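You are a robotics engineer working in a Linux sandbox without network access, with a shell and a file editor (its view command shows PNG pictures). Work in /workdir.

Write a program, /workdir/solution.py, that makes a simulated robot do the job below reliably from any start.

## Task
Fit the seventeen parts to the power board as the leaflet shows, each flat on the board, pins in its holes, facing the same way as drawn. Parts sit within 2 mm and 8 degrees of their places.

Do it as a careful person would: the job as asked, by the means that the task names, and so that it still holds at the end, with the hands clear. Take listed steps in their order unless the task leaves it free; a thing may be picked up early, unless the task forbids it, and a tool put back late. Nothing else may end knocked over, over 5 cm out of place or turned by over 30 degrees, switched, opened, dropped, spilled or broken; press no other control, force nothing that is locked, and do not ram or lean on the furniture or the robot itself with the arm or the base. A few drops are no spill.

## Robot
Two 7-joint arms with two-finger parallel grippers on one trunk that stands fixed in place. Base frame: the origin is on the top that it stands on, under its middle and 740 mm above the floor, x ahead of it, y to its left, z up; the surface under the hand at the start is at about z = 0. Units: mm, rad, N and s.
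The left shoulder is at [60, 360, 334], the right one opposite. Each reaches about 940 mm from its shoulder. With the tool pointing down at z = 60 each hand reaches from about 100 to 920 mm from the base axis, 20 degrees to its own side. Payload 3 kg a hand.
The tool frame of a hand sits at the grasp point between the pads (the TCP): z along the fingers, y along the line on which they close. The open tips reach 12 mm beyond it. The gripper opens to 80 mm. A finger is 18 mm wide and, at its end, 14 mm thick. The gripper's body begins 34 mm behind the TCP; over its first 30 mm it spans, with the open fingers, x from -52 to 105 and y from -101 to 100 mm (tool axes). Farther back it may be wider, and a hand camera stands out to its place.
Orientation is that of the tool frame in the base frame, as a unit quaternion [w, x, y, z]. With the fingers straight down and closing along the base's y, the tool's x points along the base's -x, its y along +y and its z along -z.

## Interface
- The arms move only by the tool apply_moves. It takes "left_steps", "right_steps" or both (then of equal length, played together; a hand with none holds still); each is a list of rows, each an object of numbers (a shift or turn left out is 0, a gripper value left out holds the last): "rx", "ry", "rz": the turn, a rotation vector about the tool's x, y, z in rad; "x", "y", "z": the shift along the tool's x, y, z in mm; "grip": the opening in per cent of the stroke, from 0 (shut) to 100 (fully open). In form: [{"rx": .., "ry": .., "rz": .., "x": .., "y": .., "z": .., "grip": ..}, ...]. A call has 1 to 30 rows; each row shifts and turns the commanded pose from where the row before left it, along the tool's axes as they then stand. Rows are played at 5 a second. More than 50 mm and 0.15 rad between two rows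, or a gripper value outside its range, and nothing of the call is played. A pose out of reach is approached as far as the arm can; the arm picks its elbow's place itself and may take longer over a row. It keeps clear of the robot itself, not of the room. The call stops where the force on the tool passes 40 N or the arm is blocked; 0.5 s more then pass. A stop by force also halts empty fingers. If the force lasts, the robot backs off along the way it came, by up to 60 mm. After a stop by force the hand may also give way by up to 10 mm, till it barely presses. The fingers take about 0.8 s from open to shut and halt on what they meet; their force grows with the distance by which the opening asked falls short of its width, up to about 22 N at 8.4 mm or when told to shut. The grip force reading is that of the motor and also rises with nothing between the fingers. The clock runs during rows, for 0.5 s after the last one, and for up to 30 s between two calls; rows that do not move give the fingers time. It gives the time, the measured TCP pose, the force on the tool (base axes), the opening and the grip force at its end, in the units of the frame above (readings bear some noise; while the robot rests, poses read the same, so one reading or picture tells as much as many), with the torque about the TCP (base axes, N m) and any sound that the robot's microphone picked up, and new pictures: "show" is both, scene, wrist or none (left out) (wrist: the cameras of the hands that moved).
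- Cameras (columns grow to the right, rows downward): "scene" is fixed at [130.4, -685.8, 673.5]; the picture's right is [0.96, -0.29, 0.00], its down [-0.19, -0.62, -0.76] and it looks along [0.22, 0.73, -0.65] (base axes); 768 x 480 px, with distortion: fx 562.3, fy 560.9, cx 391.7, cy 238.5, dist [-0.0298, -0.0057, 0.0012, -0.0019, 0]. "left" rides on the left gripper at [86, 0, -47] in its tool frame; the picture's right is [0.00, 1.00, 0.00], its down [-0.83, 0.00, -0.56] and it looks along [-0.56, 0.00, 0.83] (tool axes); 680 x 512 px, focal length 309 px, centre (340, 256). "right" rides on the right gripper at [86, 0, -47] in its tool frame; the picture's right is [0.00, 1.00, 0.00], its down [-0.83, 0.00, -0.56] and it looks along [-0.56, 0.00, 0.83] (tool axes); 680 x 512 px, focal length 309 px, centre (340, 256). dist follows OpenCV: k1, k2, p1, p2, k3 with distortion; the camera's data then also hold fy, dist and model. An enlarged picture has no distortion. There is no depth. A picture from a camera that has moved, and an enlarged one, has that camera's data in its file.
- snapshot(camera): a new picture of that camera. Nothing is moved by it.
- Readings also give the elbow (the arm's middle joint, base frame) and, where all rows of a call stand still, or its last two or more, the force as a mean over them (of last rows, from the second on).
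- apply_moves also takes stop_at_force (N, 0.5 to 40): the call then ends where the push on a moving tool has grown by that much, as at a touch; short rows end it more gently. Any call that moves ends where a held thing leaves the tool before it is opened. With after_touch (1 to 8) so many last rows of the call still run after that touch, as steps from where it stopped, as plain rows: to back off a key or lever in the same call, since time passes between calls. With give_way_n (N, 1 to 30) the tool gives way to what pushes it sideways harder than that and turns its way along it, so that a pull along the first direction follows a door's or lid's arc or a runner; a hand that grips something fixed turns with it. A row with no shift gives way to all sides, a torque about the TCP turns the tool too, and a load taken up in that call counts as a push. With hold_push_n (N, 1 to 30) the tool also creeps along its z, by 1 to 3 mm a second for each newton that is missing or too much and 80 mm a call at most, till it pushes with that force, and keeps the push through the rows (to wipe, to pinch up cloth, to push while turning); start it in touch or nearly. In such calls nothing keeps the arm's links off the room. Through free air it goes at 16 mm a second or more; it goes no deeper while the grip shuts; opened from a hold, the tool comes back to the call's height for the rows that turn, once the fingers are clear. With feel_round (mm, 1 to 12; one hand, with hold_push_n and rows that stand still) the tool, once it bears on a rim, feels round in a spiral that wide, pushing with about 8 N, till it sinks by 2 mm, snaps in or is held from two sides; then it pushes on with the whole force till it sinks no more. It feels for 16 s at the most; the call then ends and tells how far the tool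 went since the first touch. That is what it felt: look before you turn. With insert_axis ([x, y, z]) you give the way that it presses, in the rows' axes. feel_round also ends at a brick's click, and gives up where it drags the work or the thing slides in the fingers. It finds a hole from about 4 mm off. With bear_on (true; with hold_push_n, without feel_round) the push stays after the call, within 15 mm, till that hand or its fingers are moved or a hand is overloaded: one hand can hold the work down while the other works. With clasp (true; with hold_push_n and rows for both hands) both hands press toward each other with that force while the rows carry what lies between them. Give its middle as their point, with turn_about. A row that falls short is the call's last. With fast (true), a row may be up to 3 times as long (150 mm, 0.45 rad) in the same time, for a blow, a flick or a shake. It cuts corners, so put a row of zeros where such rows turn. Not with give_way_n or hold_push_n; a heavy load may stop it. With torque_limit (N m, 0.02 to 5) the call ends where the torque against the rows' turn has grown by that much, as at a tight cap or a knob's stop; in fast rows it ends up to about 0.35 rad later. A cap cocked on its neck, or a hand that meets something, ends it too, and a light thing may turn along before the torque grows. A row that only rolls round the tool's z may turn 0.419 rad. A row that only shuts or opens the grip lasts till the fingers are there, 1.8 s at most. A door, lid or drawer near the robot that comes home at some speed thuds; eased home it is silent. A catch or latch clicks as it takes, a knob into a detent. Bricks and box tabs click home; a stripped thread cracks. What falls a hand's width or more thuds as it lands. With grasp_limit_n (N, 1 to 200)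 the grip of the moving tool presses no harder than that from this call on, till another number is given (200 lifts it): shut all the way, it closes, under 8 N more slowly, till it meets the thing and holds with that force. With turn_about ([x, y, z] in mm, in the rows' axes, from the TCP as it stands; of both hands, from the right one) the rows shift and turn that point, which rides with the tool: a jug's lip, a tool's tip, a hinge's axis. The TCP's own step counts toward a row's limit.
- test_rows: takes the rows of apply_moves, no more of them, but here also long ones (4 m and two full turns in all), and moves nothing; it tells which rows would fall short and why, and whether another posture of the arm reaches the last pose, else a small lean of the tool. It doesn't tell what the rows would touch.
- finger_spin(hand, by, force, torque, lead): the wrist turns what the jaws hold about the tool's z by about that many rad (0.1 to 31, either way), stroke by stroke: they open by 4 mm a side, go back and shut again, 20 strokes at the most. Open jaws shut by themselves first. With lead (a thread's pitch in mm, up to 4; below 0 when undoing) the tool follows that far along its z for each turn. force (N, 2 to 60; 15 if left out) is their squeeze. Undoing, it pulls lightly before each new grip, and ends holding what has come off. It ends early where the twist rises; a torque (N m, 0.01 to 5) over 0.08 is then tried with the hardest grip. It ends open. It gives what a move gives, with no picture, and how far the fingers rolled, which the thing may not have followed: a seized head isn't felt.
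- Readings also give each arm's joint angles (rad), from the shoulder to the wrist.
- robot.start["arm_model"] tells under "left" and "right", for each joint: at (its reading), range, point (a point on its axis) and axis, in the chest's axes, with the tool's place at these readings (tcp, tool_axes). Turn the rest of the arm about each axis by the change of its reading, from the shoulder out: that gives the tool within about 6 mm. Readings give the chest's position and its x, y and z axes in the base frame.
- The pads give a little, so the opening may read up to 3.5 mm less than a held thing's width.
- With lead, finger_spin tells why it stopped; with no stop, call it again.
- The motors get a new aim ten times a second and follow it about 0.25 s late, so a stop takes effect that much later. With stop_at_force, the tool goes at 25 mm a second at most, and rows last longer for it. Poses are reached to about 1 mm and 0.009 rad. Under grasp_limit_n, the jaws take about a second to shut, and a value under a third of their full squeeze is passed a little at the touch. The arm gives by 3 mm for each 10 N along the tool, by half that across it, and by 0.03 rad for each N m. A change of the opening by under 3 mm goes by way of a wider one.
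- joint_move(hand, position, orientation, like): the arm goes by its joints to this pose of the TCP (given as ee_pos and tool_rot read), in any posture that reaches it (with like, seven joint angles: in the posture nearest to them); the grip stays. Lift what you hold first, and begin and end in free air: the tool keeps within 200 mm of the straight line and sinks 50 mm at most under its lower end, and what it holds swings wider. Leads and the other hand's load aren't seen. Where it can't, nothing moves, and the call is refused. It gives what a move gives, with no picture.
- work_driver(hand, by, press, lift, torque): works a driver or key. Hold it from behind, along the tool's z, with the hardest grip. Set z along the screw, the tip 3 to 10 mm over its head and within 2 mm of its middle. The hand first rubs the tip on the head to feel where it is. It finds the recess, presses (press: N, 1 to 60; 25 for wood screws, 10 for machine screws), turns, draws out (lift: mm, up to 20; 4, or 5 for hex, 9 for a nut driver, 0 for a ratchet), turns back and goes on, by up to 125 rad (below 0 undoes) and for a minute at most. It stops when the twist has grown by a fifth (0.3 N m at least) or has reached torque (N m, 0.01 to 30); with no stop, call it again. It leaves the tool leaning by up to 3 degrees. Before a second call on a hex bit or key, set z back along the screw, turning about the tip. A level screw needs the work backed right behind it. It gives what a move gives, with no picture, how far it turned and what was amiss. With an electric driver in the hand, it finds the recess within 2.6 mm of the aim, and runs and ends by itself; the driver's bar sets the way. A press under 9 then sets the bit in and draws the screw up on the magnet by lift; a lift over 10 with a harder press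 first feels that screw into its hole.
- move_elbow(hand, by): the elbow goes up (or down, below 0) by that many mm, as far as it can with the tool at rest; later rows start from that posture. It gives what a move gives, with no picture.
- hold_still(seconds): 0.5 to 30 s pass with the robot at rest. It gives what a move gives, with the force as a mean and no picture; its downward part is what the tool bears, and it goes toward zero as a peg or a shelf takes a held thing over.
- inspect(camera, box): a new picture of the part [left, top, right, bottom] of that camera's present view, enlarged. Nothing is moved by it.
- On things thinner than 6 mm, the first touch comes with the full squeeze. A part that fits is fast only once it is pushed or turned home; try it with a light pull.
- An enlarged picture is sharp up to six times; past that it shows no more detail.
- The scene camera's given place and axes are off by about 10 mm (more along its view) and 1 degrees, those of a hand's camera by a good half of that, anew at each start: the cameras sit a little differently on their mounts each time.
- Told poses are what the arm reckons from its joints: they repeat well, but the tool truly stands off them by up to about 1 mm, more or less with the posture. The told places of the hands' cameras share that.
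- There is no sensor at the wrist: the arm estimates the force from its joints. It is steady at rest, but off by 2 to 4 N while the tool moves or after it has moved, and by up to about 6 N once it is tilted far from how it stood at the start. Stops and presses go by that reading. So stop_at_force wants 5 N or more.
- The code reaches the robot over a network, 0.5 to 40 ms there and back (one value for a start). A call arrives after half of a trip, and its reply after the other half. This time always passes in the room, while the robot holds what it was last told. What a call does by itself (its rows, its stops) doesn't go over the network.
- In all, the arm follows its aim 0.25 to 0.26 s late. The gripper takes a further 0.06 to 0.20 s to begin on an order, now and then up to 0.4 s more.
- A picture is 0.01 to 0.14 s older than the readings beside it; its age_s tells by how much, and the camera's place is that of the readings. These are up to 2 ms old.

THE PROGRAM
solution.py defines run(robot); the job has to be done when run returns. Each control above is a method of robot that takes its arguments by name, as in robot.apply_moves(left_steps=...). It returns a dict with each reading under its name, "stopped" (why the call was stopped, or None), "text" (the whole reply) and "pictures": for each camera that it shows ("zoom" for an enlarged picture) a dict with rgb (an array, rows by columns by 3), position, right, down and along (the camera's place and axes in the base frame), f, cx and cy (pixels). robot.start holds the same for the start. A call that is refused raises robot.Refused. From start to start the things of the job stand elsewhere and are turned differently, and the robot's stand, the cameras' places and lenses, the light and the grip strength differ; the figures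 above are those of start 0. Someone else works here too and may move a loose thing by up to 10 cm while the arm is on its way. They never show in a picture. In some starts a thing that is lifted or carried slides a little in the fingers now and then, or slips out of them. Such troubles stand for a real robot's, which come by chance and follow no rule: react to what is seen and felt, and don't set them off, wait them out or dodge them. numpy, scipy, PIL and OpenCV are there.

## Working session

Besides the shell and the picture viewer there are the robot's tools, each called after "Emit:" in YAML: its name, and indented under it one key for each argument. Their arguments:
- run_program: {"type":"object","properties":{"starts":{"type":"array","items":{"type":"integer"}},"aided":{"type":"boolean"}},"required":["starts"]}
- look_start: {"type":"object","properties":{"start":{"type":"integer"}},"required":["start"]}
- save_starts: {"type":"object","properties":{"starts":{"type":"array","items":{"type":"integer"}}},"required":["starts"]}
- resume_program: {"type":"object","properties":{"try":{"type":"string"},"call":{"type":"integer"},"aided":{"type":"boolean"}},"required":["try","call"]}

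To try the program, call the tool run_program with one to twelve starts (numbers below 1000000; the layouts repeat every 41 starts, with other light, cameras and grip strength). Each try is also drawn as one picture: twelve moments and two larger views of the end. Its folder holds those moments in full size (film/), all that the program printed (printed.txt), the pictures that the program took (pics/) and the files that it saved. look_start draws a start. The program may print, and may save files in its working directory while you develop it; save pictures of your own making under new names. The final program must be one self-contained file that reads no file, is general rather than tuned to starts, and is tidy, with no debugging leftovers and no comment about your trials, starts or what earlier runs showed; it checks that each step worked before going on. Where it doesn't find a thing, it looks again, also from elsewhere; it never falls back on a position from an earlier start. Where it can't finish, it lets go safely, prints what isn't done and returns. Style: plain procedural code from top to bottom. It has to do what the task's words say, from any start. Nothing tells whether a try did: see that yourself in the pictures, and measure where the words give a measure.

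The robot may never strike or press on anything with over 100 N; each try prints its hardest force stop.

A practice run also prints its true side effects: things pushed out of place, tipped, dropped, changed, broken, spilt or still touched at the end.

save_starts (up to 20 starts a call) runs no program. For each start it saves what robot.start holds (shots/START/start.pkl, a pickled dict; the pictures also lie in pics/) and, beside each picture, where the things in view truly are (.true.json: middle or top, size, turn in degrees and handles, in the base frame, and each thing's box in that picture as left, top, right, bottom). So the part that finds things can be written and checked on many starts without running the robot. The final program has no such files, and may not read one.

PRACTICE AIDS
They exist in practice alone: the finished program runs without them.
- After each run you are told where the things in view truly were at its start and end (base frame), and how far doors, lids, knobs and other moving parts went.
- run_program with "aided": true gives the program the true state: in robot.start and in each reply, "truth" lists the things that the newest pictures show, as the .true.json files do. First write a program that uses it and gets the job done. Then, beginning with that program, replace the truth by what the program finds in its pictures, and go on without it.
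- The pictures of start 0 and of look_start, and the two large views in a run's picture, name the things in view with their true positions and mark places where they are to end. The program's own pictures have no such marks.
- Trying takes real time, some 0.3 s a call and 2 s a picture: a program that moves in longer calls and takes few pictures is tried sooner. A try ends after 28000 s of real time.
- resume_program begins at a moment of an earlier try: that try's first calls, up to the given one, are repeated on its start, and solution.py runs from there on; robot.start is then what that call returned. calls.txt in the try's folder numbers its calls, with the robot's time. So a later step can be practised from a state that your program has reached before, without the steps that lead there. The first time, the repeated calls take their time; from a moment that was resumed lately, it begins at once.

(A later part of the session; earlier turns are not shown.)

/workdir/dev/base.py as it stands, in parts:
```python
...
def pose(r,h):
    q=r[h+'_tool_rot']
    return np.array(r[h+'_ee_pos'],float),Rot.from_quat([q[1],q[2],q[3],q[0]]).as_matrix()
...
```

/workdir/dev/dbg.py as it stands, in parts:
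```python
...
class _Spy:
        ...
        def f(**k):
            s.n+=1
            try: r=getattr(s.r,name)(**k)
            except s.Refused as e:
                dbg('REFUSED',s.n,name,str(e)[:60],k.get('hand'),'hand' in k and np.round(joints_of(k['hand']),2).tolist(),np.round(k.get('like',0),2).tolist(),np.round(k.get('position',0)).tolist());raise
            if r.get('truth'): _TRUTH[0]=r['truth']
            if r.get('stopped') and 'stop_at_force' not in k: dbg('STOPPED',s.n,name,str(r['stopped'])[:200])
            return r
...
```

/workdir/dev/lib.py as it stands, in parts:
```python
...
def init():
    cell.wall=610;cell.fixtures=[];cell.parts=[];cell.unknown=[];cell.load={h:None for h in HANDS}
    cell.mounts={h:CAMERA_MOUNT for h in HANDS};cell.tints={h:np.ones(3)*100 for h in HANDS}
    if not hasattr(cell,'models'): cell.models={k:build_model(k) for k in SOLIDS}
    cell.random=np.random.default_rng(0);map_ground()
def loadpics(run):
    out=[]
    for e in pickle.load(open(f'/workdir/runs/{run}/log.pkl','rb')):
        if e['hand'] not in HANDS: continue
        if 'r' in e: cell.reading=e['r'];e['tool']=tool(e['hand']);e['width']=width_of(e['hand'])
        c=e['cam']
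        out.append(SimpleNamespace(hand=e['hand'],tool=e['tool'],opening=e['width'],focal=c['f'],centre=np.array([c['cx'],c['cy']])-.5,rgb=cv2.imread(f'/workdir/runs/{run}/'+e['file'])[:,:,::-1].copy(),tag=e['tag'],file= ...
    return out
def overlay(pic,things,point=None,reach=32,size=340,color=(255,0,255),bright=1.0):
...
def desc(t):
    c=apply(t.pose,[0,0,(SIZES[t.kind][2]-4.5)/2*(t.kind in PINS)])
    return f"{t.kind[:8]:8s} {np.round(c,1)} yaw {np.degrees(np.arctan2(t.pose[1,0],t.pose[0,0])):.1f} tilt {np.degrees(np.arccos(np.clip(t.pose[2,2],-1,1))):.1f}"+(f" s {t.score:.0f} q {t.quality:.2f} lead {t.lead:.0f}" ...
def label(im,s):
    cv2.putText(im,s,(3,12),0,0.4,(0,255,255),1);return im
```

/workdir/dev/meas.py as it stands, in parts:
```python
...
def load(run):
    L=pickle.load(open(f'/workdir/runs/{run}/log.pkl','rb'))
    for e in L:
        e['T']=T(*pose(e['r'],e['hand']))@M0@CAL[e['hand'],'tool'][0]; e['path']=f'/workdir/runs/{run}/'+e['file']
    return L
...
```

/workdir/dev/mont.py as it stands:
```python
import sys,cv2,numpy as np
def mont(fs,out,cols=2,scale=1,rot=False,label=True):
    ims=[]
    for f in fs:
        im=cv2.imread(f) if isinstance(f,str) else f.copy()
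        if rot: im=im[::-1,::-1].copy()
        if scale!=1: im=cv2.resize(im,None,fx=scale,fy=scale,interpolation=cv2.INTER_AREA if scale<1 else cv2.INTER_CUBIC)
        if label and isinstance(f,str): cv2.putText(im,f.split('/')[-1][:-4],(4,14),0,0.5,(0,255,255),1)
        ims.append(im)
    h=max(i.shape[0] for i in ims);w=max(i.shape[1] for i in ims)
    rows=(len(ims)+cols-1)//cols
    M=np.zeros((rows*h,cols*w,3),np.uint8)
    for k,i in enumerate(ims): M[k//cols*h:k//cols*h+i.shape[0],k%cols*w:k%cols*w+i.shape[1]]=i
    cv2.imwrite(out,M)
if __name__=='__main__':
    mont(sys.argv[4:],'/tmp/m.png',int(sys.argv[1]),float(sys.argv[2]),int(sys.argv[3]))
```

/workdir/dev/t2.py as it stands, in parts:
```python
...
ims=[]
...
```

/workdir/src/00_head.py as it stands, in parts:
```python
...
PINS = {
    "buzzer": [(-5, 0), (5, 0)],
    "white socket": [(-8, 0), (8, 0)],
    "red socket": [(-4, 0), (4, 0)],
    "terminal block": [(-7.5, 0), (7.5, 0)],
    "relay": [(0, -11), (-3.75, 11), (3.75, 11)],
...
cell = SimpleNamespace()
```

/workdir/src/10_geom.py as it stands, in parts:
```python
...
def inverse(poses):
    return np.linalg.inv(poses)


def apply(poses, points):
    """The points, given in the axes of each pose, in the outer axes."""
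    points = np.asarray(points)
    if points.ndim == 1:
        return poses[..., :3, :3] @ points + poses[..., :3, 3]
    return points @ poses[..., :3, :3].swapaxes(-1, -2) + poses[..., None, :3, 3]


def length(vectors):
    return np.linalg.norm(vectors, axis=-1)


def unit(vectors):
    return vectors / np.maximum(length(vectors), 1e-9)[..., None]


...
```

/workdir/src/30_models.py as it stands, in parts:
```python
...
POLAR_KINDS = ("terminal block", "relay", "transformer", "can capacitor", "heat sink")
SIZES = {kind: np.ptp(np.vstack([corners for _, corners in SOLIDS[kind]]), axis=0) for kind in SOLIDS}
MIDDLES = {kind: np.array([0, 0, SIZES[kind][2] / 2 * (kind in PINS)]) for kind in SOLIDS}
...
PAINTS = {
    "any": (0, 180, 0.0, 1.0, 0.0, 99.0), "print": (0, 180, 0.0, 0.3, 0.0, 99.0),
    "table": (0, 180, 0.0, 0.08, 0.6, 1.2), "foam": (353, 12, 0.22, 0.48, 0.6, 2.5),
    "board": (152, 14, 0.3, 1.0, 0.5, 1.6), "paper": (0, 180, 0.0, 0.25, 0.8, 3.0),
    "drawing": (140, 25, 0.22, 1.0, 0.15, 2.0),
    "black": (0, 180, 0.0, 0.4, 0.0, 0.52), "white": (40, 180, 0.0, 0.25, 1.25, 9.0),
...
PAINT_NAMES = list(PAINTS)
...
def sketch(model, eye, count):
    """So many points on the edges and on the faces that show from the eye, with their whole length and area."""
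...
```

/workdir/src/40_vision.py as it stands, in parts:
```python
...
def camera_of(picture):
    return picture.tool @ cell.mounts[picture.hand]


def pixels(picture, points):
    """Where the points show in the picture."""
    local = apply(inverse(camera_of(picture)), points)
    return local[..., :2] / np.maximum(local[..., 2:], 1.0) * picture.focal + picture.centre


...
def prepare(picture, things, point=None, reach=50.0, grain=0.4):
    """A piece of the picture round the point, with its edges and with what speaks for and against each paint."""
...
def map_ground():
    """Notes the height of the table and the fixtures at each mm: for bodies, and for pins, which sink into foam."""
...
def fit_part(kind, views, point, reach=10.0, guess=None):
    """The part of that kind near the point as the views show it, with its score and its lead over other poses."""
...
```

```bash
cd /workdir; grep -hE "SHORT|REFUSED|STOPPED| [012]$" runs/010_*/dbg.txt | sed 's/joint_move it found no way there; nothing moved//' | cut -c1-200 | head -14
cat >> dev/lib.py <<'E'
NAME={'heat sink':'heat sink','transformer':'transformer','striped relay':'relay','terminal block':'terminal block','can capacitor':'can capacitor','ring choke':'choke','film capacitor':'film capacitor','round buzzer':'buzzer','wide white socket':'white socket','small red socket':'red socket'}
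RUNS={s:f'{"009" if s in(4,9,11) else "010"}_start{s}' for s in range(12)}
def loadrun(run):
    init()
    for k,v in pickle.load(open(f'/workdir/runs/{run}/cell.pkl','rb')).items(): setattr(cell,k,v)
    map_ground();return loadpics(run)
def errs(f,t):
    c=apply(f.pose,[0,0,(SIZES[f.kind][2]-4.5)/2]);d=c-t['centre']
    tilt=np.degrees(np.arccos(np.clip(f.pose[2,2],-1,1)))-t.get('tilt',0)
    per=360 if f.kind in POLAR_KINDS else 180
    y=(np.degrees(np.arctan2(f.pose[1,0],f.pose[0,0]))-t['yaw']+per/2)%per-per/2
    return d,tilt,(0 if f.kind=='buzzer' or abs(f.pose[2,0])>.9 else y)
E
cat > dev/t3.py <<'E'
exec(open('/workdir/dev/lib.py').read())
from multiprocessing import Pool
NV=int(sys.argv[1]);KINDS=sys.argv[2:]
def one(s):
    P=loadrun(RUNS[s]);out=[];rng=np.random.default_rng(s)
    tags=[]
    for p in P:
        if isinstance(p.tag,dict) and p.tag not in tags: tags.append(p.tag)
    K=pickle.load(open(f'/tmp/known{s}.pkl','rb')) if os.path.exists(f'/tmp/known{s}.pkl') else []
    for t in tags:
        k=NAME[t['name']];c=np.array(t['centre'])+rng.normal(size=3)*[2,2,1]
        if KINDS and not any(k.startswith(x) for x in KINDS): continue
        ps=[p for p in P if p.tag==t][:NV]
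        if not ps or (s,t['centre'][0]) in((2,434),(10,417)): continue
        t0=time.time();V=[prepare(p,cell.fixtures+[o for o in K if length(apply(o.pose,MIDDLES[o.kind])-c)>14],c,40) for p in ps];f=fit_part(k,V,c,6);dt=time.time()-t0
        d,ti,y=errs(f,t);bad=length(d)>3 or abs(ti)>6 or abs(y)>7
        out.append(dict(s=s,t=t,f=f,d=d,ti=ti,y=y,bad=bad,dt=dt,files=[p.file for p in ps],ims=[label(overlay(p,[f],c,size=230,reach=SIZES[k].max()*.6+9,bright=1.3),f'{s} {p.file[1:4]} q{f.quality:.2f} l{f.lead:.0f}') for p in ps]))
    return out
R=sum(Pool(2).map(one,range(12),1),[])
pickle.dump(R,open('/tmp/t3.pkl','wb'))
for k in PINS:
    r=[x for x in R if x['f'].kind==k];g=[x for x in r if not x['bad']]
    if g: print(f"{k:15s} {len(g)}/{len(r)} dt {np.mean([x['dt'] for x in r]):.2f} d",np.mean([x['d'] for x in g],0),np.std([x['d'] for x in g],0),'tilt/yaw',np.sqrt(np.mean([[x['ti']**2,x['y']**2] for x in g],0)),'q',np.quantile([x['f'].quality for x in g],[0,.5]),'lead',np.quantile([x['f'].lead for x in g],[0,.2,.5]).round())
B=[x for x in R if x['bad']]
for x in B[:18]: print(x['s'],desc(x['f']),'| err',x['d'].round(1),round(x['ti']),round(x['y']))
if B: mont([i for x in B[:15] for i in x['ims'][:2]],'/tmp/m.png',6)
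E
time python3 dev/t3.py 3
```

```text
[117|7|45] REFUSED 105  left [1.28, 0.34, 0.02, 2.37, -0.01, 0.44, -1.3] [1.45, 0.24, 0.0, 2.54, 0.0, 0.36, -2.74] [113.0, -92.0, 85.0]
[117|7|45] REFUSED 106  left [1.28, 0.34, 0.02, 2.37, -0.01, 0.44, -1.3] [1.1, 0.13, 0.36, 2.66, -0.12, 0.37, -2.62] [98.0, -60.0, 102.0]
[117|7|45] REFUSED 107  left [1.28, 0.34, 0.02, 2.37, -0.01, 0.44, -1.3] [1.21, 0.2, 0.25, 2.53, -0.13, 0.42, -2.1] [103.0, -98.0, 102.0]
[173|9|63] REFUSED 153  right [1.17, 0.86, 0.0, 1.44, 0.39, 0.84, 1.43] [0.92, 0.62, 0.47, 2.09, 1.17, 0.18, 1.17] [191.0, 237.0, 65.0]
[173|9|63] REFUSED 154  right [1.17, 0.86, 0.0, 1.44, 0.39, 0.84, 1.43] [1.25, 0.47, 0.0, 1.85, 0.0, 0.82, 1.25] [264.0, 249.0, 168.0]
[191|9|68] REFUSED 169  left [-0.0, 0.1, 0.13, 2.84, 0.08, 0.79, 0.04] [0.86, -1.01, -1.6, 2.96, -1.3, 1.27, 0.56] [272.0, 439.0, 85.0]
[197|10|71] REFUSED 176  left [-0.0, 0.03, 0.08, 2.9, -0.35, 0.79, -0.13] [0.51, -1.04, -1.63, 2.95, -1.3, 1.25, 0.71] [234.0, 503.0, 81.0]
[197|10|71] REFUSED 177  left [-0.0, 0.03, 0.08, 2.9, -0.35, 0.79, -0.13] [0.8, -0.96, -1.62, 2.92, -1.3, 1.23, 0.45] [272.0, 475.0, 81.0]
[206|10|75] REFUSED 187  left [-0.24, 0.11, -0.35, 2.77, 0.0, 0.87, -0.08] [1.12, -1.06, -1.63, 2.95, -1.28, 1.26, 0.81] [283.0, 369.0, 83.0]
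[86|6|31] REFUSED 74  left [0.9, 0.68, 0.07, 1.34, 0.2, 1.3, 0.88] [1.26, 0.85, -0.0, 1.42, 0.0, 0.87, 1.25] [284.0, -332.0, 90.0]
[124|6|40] REFUSED 101  left [1.0, 0.74, 0.03, 1.44, -0.03, 0.97, -1.06] [1.25, 1.05, -0.01, 1.1, 0.12, 1.58, 0.16] [243.0, -255.0, 59.0]
[170|7|53] REFUSED 136  left [1.33, 0.09, -0.06, 2.82, 0.02, 0.23, -1.38] [2.36, -0.92, -1.71, 2.88, -1.5, 0.91, 0.96] [202.0, 93.0, 79.0]
[113|6|38] REFUSED 93  left [1.33, 0.32, -0.01, 2.34, 0.01, 0.48, 1.31] [1.5, 0.53, -0.25, 1.94, 0.19, 0.69, 1.65] [250.0, -231.0, 116.0]
[181|8|63] REFUSED 151  right [1.19, 0.41, -0.0, 2.23, 0.0, 0.5, 0.67] [1.24, 0.61, 0.0, 1.82, -0.0, 0.71, 1.24] [273.0, 253.0, 102.0]
buzzer          12/12 dt 0.29 d [ 0.06 -0.15 -0.09] [0.54 0.62 0.44] tilt/yaw [1.05 0.  ] q [0.48 0.67] lead [12. 15. 17.]
white socket    12/12 dt 0.31 d [-0.12 -0.15 -0.23] [0.44 0.4  0.48] tilt/yaw [0.6  0.51] q [0.19 0.48] lead [ 9. 15. 20.]
terminal block  35/36 dt 0.36 d [-0.01  0.18 -0.79] [0.59 0.59 0.59] tilt/yaw [0.85 0.49] q [0.33 0.64] lead [17. 22. 49.]
relay           33/36 dt 0.34 d [ 0.07 -0.01 -0.49] [0.51 0.58 0.46] tilt/yaw [1.31 0.41] q [0.32 0.6 ] lead [ 9. 36. 46.]
choke           10/11 dt 0.46 d [ 0.15 -0.13 -0.06] [0.48 0.66 0.68] tilt/yaw [3.28 0.57] q [0.25 0.31] lead [42. 45. 53.]
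film capacitor  24/24 dt 0.30 d [-0.16 -0.16 -0.14] [0.63 0.52 0.64] tilt/yaw [0.63 0.11] q [0.64 0.81] lead [ 2.  6. 10.]
transformer     12/12 dt 0.81 d [-0.06 -0.15 -1.09] [0.5  0.45 0.44] tilt/yaw [0.38 0.38] q [0.44 0.52] lead [ 8. 10. 12.]
can capacitor   24/24 dt 0.48 d [-0.02 -0.1  -0.43] [0.61 0.58 0.65] tilt/yaw [0.58 0.34] q [0.47 0.72] lead [ 2. 13. 24.]
heat sink       22/23 dt 0.99 d [-0.18 -0.   -0.4 ] [0.59 0.42 0.5 ] tilt/yaw [0.33 0.36] q [0.4  0.51] lead [1. 6. 9.]
0 relay    [219.5 308.4   6.1] yaw 140.7 tilt 7.4 s 102 q 0.37 lead 2 | err [-1.5  1.4 -3.9] -92 179
1 terminal [161.5 464.3   4. ] yaw 23.5 tilt 90.2 s 192 q 0.70 lead 74 | err [-0.5 -0.7 -3. ] 0 0
2 relay    [312.6 279.    5.5] yaw -95.2 tilt 2.9 s 53 q 0.18 lead 2 | err [ 0.6  2.  -2.5] -87 180
4 choke    [ 216.9 -444.8   11.7] yaw -38.3 tilt 12.3 s 20 q 0.12 lead 20 | err [-0.1  0.2 -3.3] 12 -1
6 relay    [214.4 255.    6.3] yaw -156.6 tilt 4.3 s 45 q 0.16 lead 2 | err [-1.6 -1.  -1.7] -86 174
11 heat sin [ 429.2 -134.4    6.3] yaw -152.5 tilt 90.2 s 408 q 0.51 lead 2 | err [ 2.2 -4.4 -0.7] 0 179
real	0m52.067s
user	1m39.316s
sys	0m0.693s
```

View /tmp/m.png

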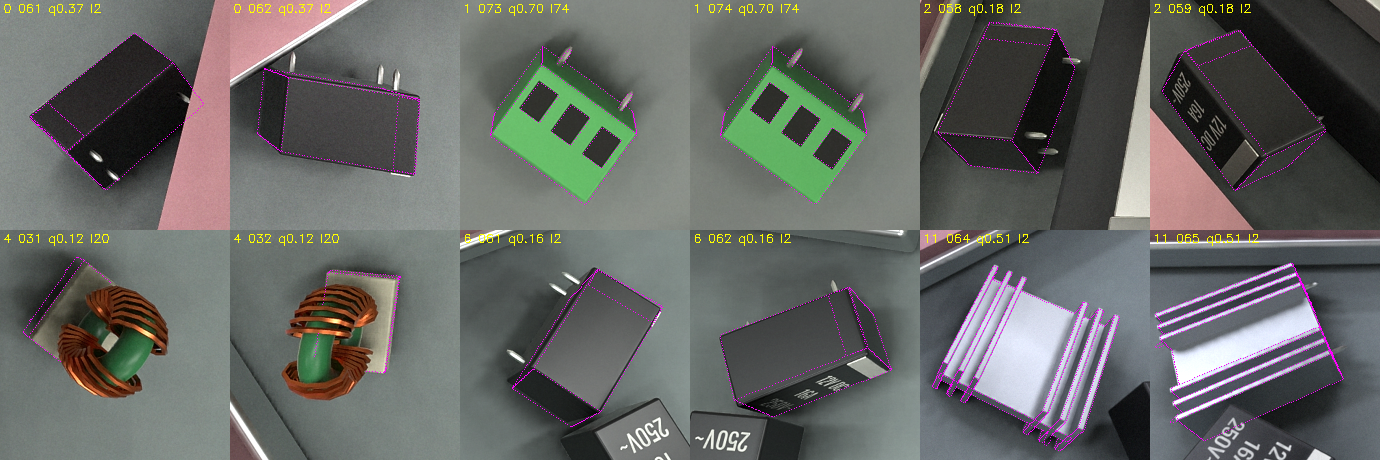

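```bash
cd /workdir; cat > dev/t4.py <<'E'
exec(open('/workdir/dev/lib.py').read())
R=pickle.load(open('/tmp/t3.pkl','rb'));ST={};CH=[];ims=[]
for s in range(12):
    P={p.file:p for p in loadrun(RUNS[s])}
    pickle.dump([x['f'] for x in R if x['s']==s],open(f'/tmp/known{s}.pkl','wb'))
    for x in R:
        if x['s']!=s or x['bad']: continue
        f=x['f'];c=apply(f.pose,MIDDLES[f.kind])
        for n in x['files']:
            v=prepare(P[n],cell.fixtures+[f],c,40);hsv=cv2.cvtColor(cv2.GaussianBlur(v.colours,(0,0),.7),cv2.COLOR_RGB2HSV)
            eye=apply(inverse(f.pose),camera_of(v)[:3,3])
            d=sketch(cell.models[f.kind],eye,500);uv=np.round(pixels(v,apply(f.pose,d[6:9].T))).astype(int)
            ok=(uv>=0).all(1)&(uv<hsv.shape[1::-1]).all(1)
            for i in np.unique(d[9]): m=ok&(d[9]==i);ST.setdefault((PAINT_NAMES[int(i)],f.kind[:5]),[]).append(hsv[uv[m,1],uv[m,0]])
            for i in np.unique(v.paints): ST.setdefault((PAINT_NAMES[i],'bg'),[]).append(hsv[v.paints==i][::20])
            if (f.kind=='heat sink' and unit(eye)[1]<-.7 and len([i for i in ims if i[0]==f.kind])<4) or ('socket' in f.kind and unit(eye)[2]>.2 and len([i for i in ims if i[0]==f.kind])<4): ims.append((f.kind,overlay(P[n],[f],c,size=340,reach=SIZES[f.kind].max()*.6+4,bright=1.3)))
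for k in sorted(ST):
    a=np.vstack(ST[k]);h0=PAINTS[k[0]][0];a[:,0]=(a[:,0]-h0+180)%360-180+h0;q=np.quantile(a,[.05,.2,.5,.8,.95],axis=0)
    if k[0]!='any': print(f'{k[0]:7s}{k[1]:6s}',q[:,0].round().astype(int),q[:,1],q[:,2])
mont([i[1] for i in sorted(ims,key=lambda i:i[0])],'/tmp/m.png',4)
E
python3 dev/t4.py
```

```text
black  bg     [-130  -84  -30   31  118] [0.01 0.03 0.05 0.07 0.11] [0.18 0.26 0.46 0.68 1.48]
black  buzze  [-69 -31 -19  13  56] [0.01 0.03 0.05 0.07 0.09] [0.18 0.24 0.41 0.51 0.62]
black  heat   [-149 -109  -22   20   55] [0.01 0.02 0.04 0.06 0.1 ] [0.1  0.13 0.19 0.39 0.99]
black  relay  [-160  -58   -6   54  151] [0.01 0.02 0.05 0.07 0.1 ] [0.17 0.23 0.39 0.54 0.82]
black  termi  [ 17  30  61 115 122] [0.04 0.06 0.09 0.26 0.4 ] [0.31 0.35 0.38 0.52 0.87]
black  trans  [-155  -28   30   49  144] [0.01 0.02 0.06 0.25 0.59] [0.13 0.19 0.28 0.41 0.64]
blue   can c  [223 223 225 226 231] [0.32 0.52 0.64 0.69 0.72] [0.52 0.81 1.07 1.25 1.42]
board  bg     [ -1 106 152 156 308] [0.04 0.07 0.44 0.65 0.77] [0.24 0.57 0.86 1.08 1.76]
copper choke  [13 16 18 25 80] [0.22 0.54 0.74 0.81 0.88] [0.32 0.51 0.72 0.96 1.32]
drawingbg     [ 15  21 143 150 153] [0.08 0.11 0.23 0.32 0.45] [0.45 0.55 0.91 1.2  1.72]
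enamel choke  [ 18  48 127 133 134] [0.18 0.32 0.44 0.51 0.77] [0.3  0.44 0.7  0.92 1.06]
foam   bg     [349 350 351 353 356] [0.25 0.29 0.3  0.31 0.32] [0.84 1.47 1.77 1.94 2.17]
green  termi  [119 122 123 124 126] [0.25 0.4  0.47 0.5  0.53] [0.47 0.68 1.26 1.4  1.54]
iron   trans  [-86 -58 -38  15  40] [0.02 0.04 0.05 0.07 0.38] [0.25 0.37 0.61 0.7  0.81]
metal  bg     [-168  -95   11  112  166] [0.01 0.01 0.03 0.08 0.24] [0.43 0.6  0.76 1.12 1.71]
metal  can c  [-167 -143  -19   48  166] [0.01 0.02 0.05 0.11 0.28] [0.56 0.68 0.89 1.52 1.97]
metal  heat   [-145  -92  -44   -9   21] [0.02 0.03 0.04 0.05 0.07] [0.55 0.78 1.17 1.52 1.95]
metal  termi  [ 22  91 113 122 127] [0.04 0.07 0.15 0.3  0.41] [0.29 0.37 0.49 0.64 0.92]
paper  bg     [ 11  18  20  23 134] [0.07 0.11 0.12 0.12 0.22] [0.4  0.93 1.41 1.69 1.97]
print  relay  [-32 -18  -1  13  21] [0.05 0.06 0.06 0.08 0.1 ] [0.42 0.48 0.69 1.15 1.46]
red    trans  [ 1  1  2 13 42] [0.51 0.63 0.7  0.77 0.84] [1.23 1.41 1.57 1.68 1.78]
table  bg     [-166 -136    5  106  164] [0.   0.01 0.01 0.02 0.04] [0.61 0.84 0.98 1.07 1.16]
white  can c  [-131    1   17   25   34] [0.04 0.07 0.09 0.11 0.3 ] [0.71 0.91 1.25 1.78 1.99]
white  choke  [19 31 33 35 40] [0.14 0.18 0.2  0.22 0.59] [0.5  0.72 0.97 1.28 1.53]
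white  relay  [ 6 11 17 20 23] [0.06 0.08 0.09 0.1  0.11] [0.96 1.65 1.91 2.07 2.23]
white  white  [18 21 24 29 36] [0.1  0.11 0.12 0.14 0.16] [0.64 0.92 1.6  1.86 2.04]
yellow film   [40 42 43 44 44] [0.51 0.67 0.75 0.79 0.83] [0.64 1.02 1.73 1.89 2.06]
yellow trans  [37 41 43 44 45] [0.53 0.66 0.77 0.84 0.9 ] [0.65 0.93 1.35 1.74 1.94]
```

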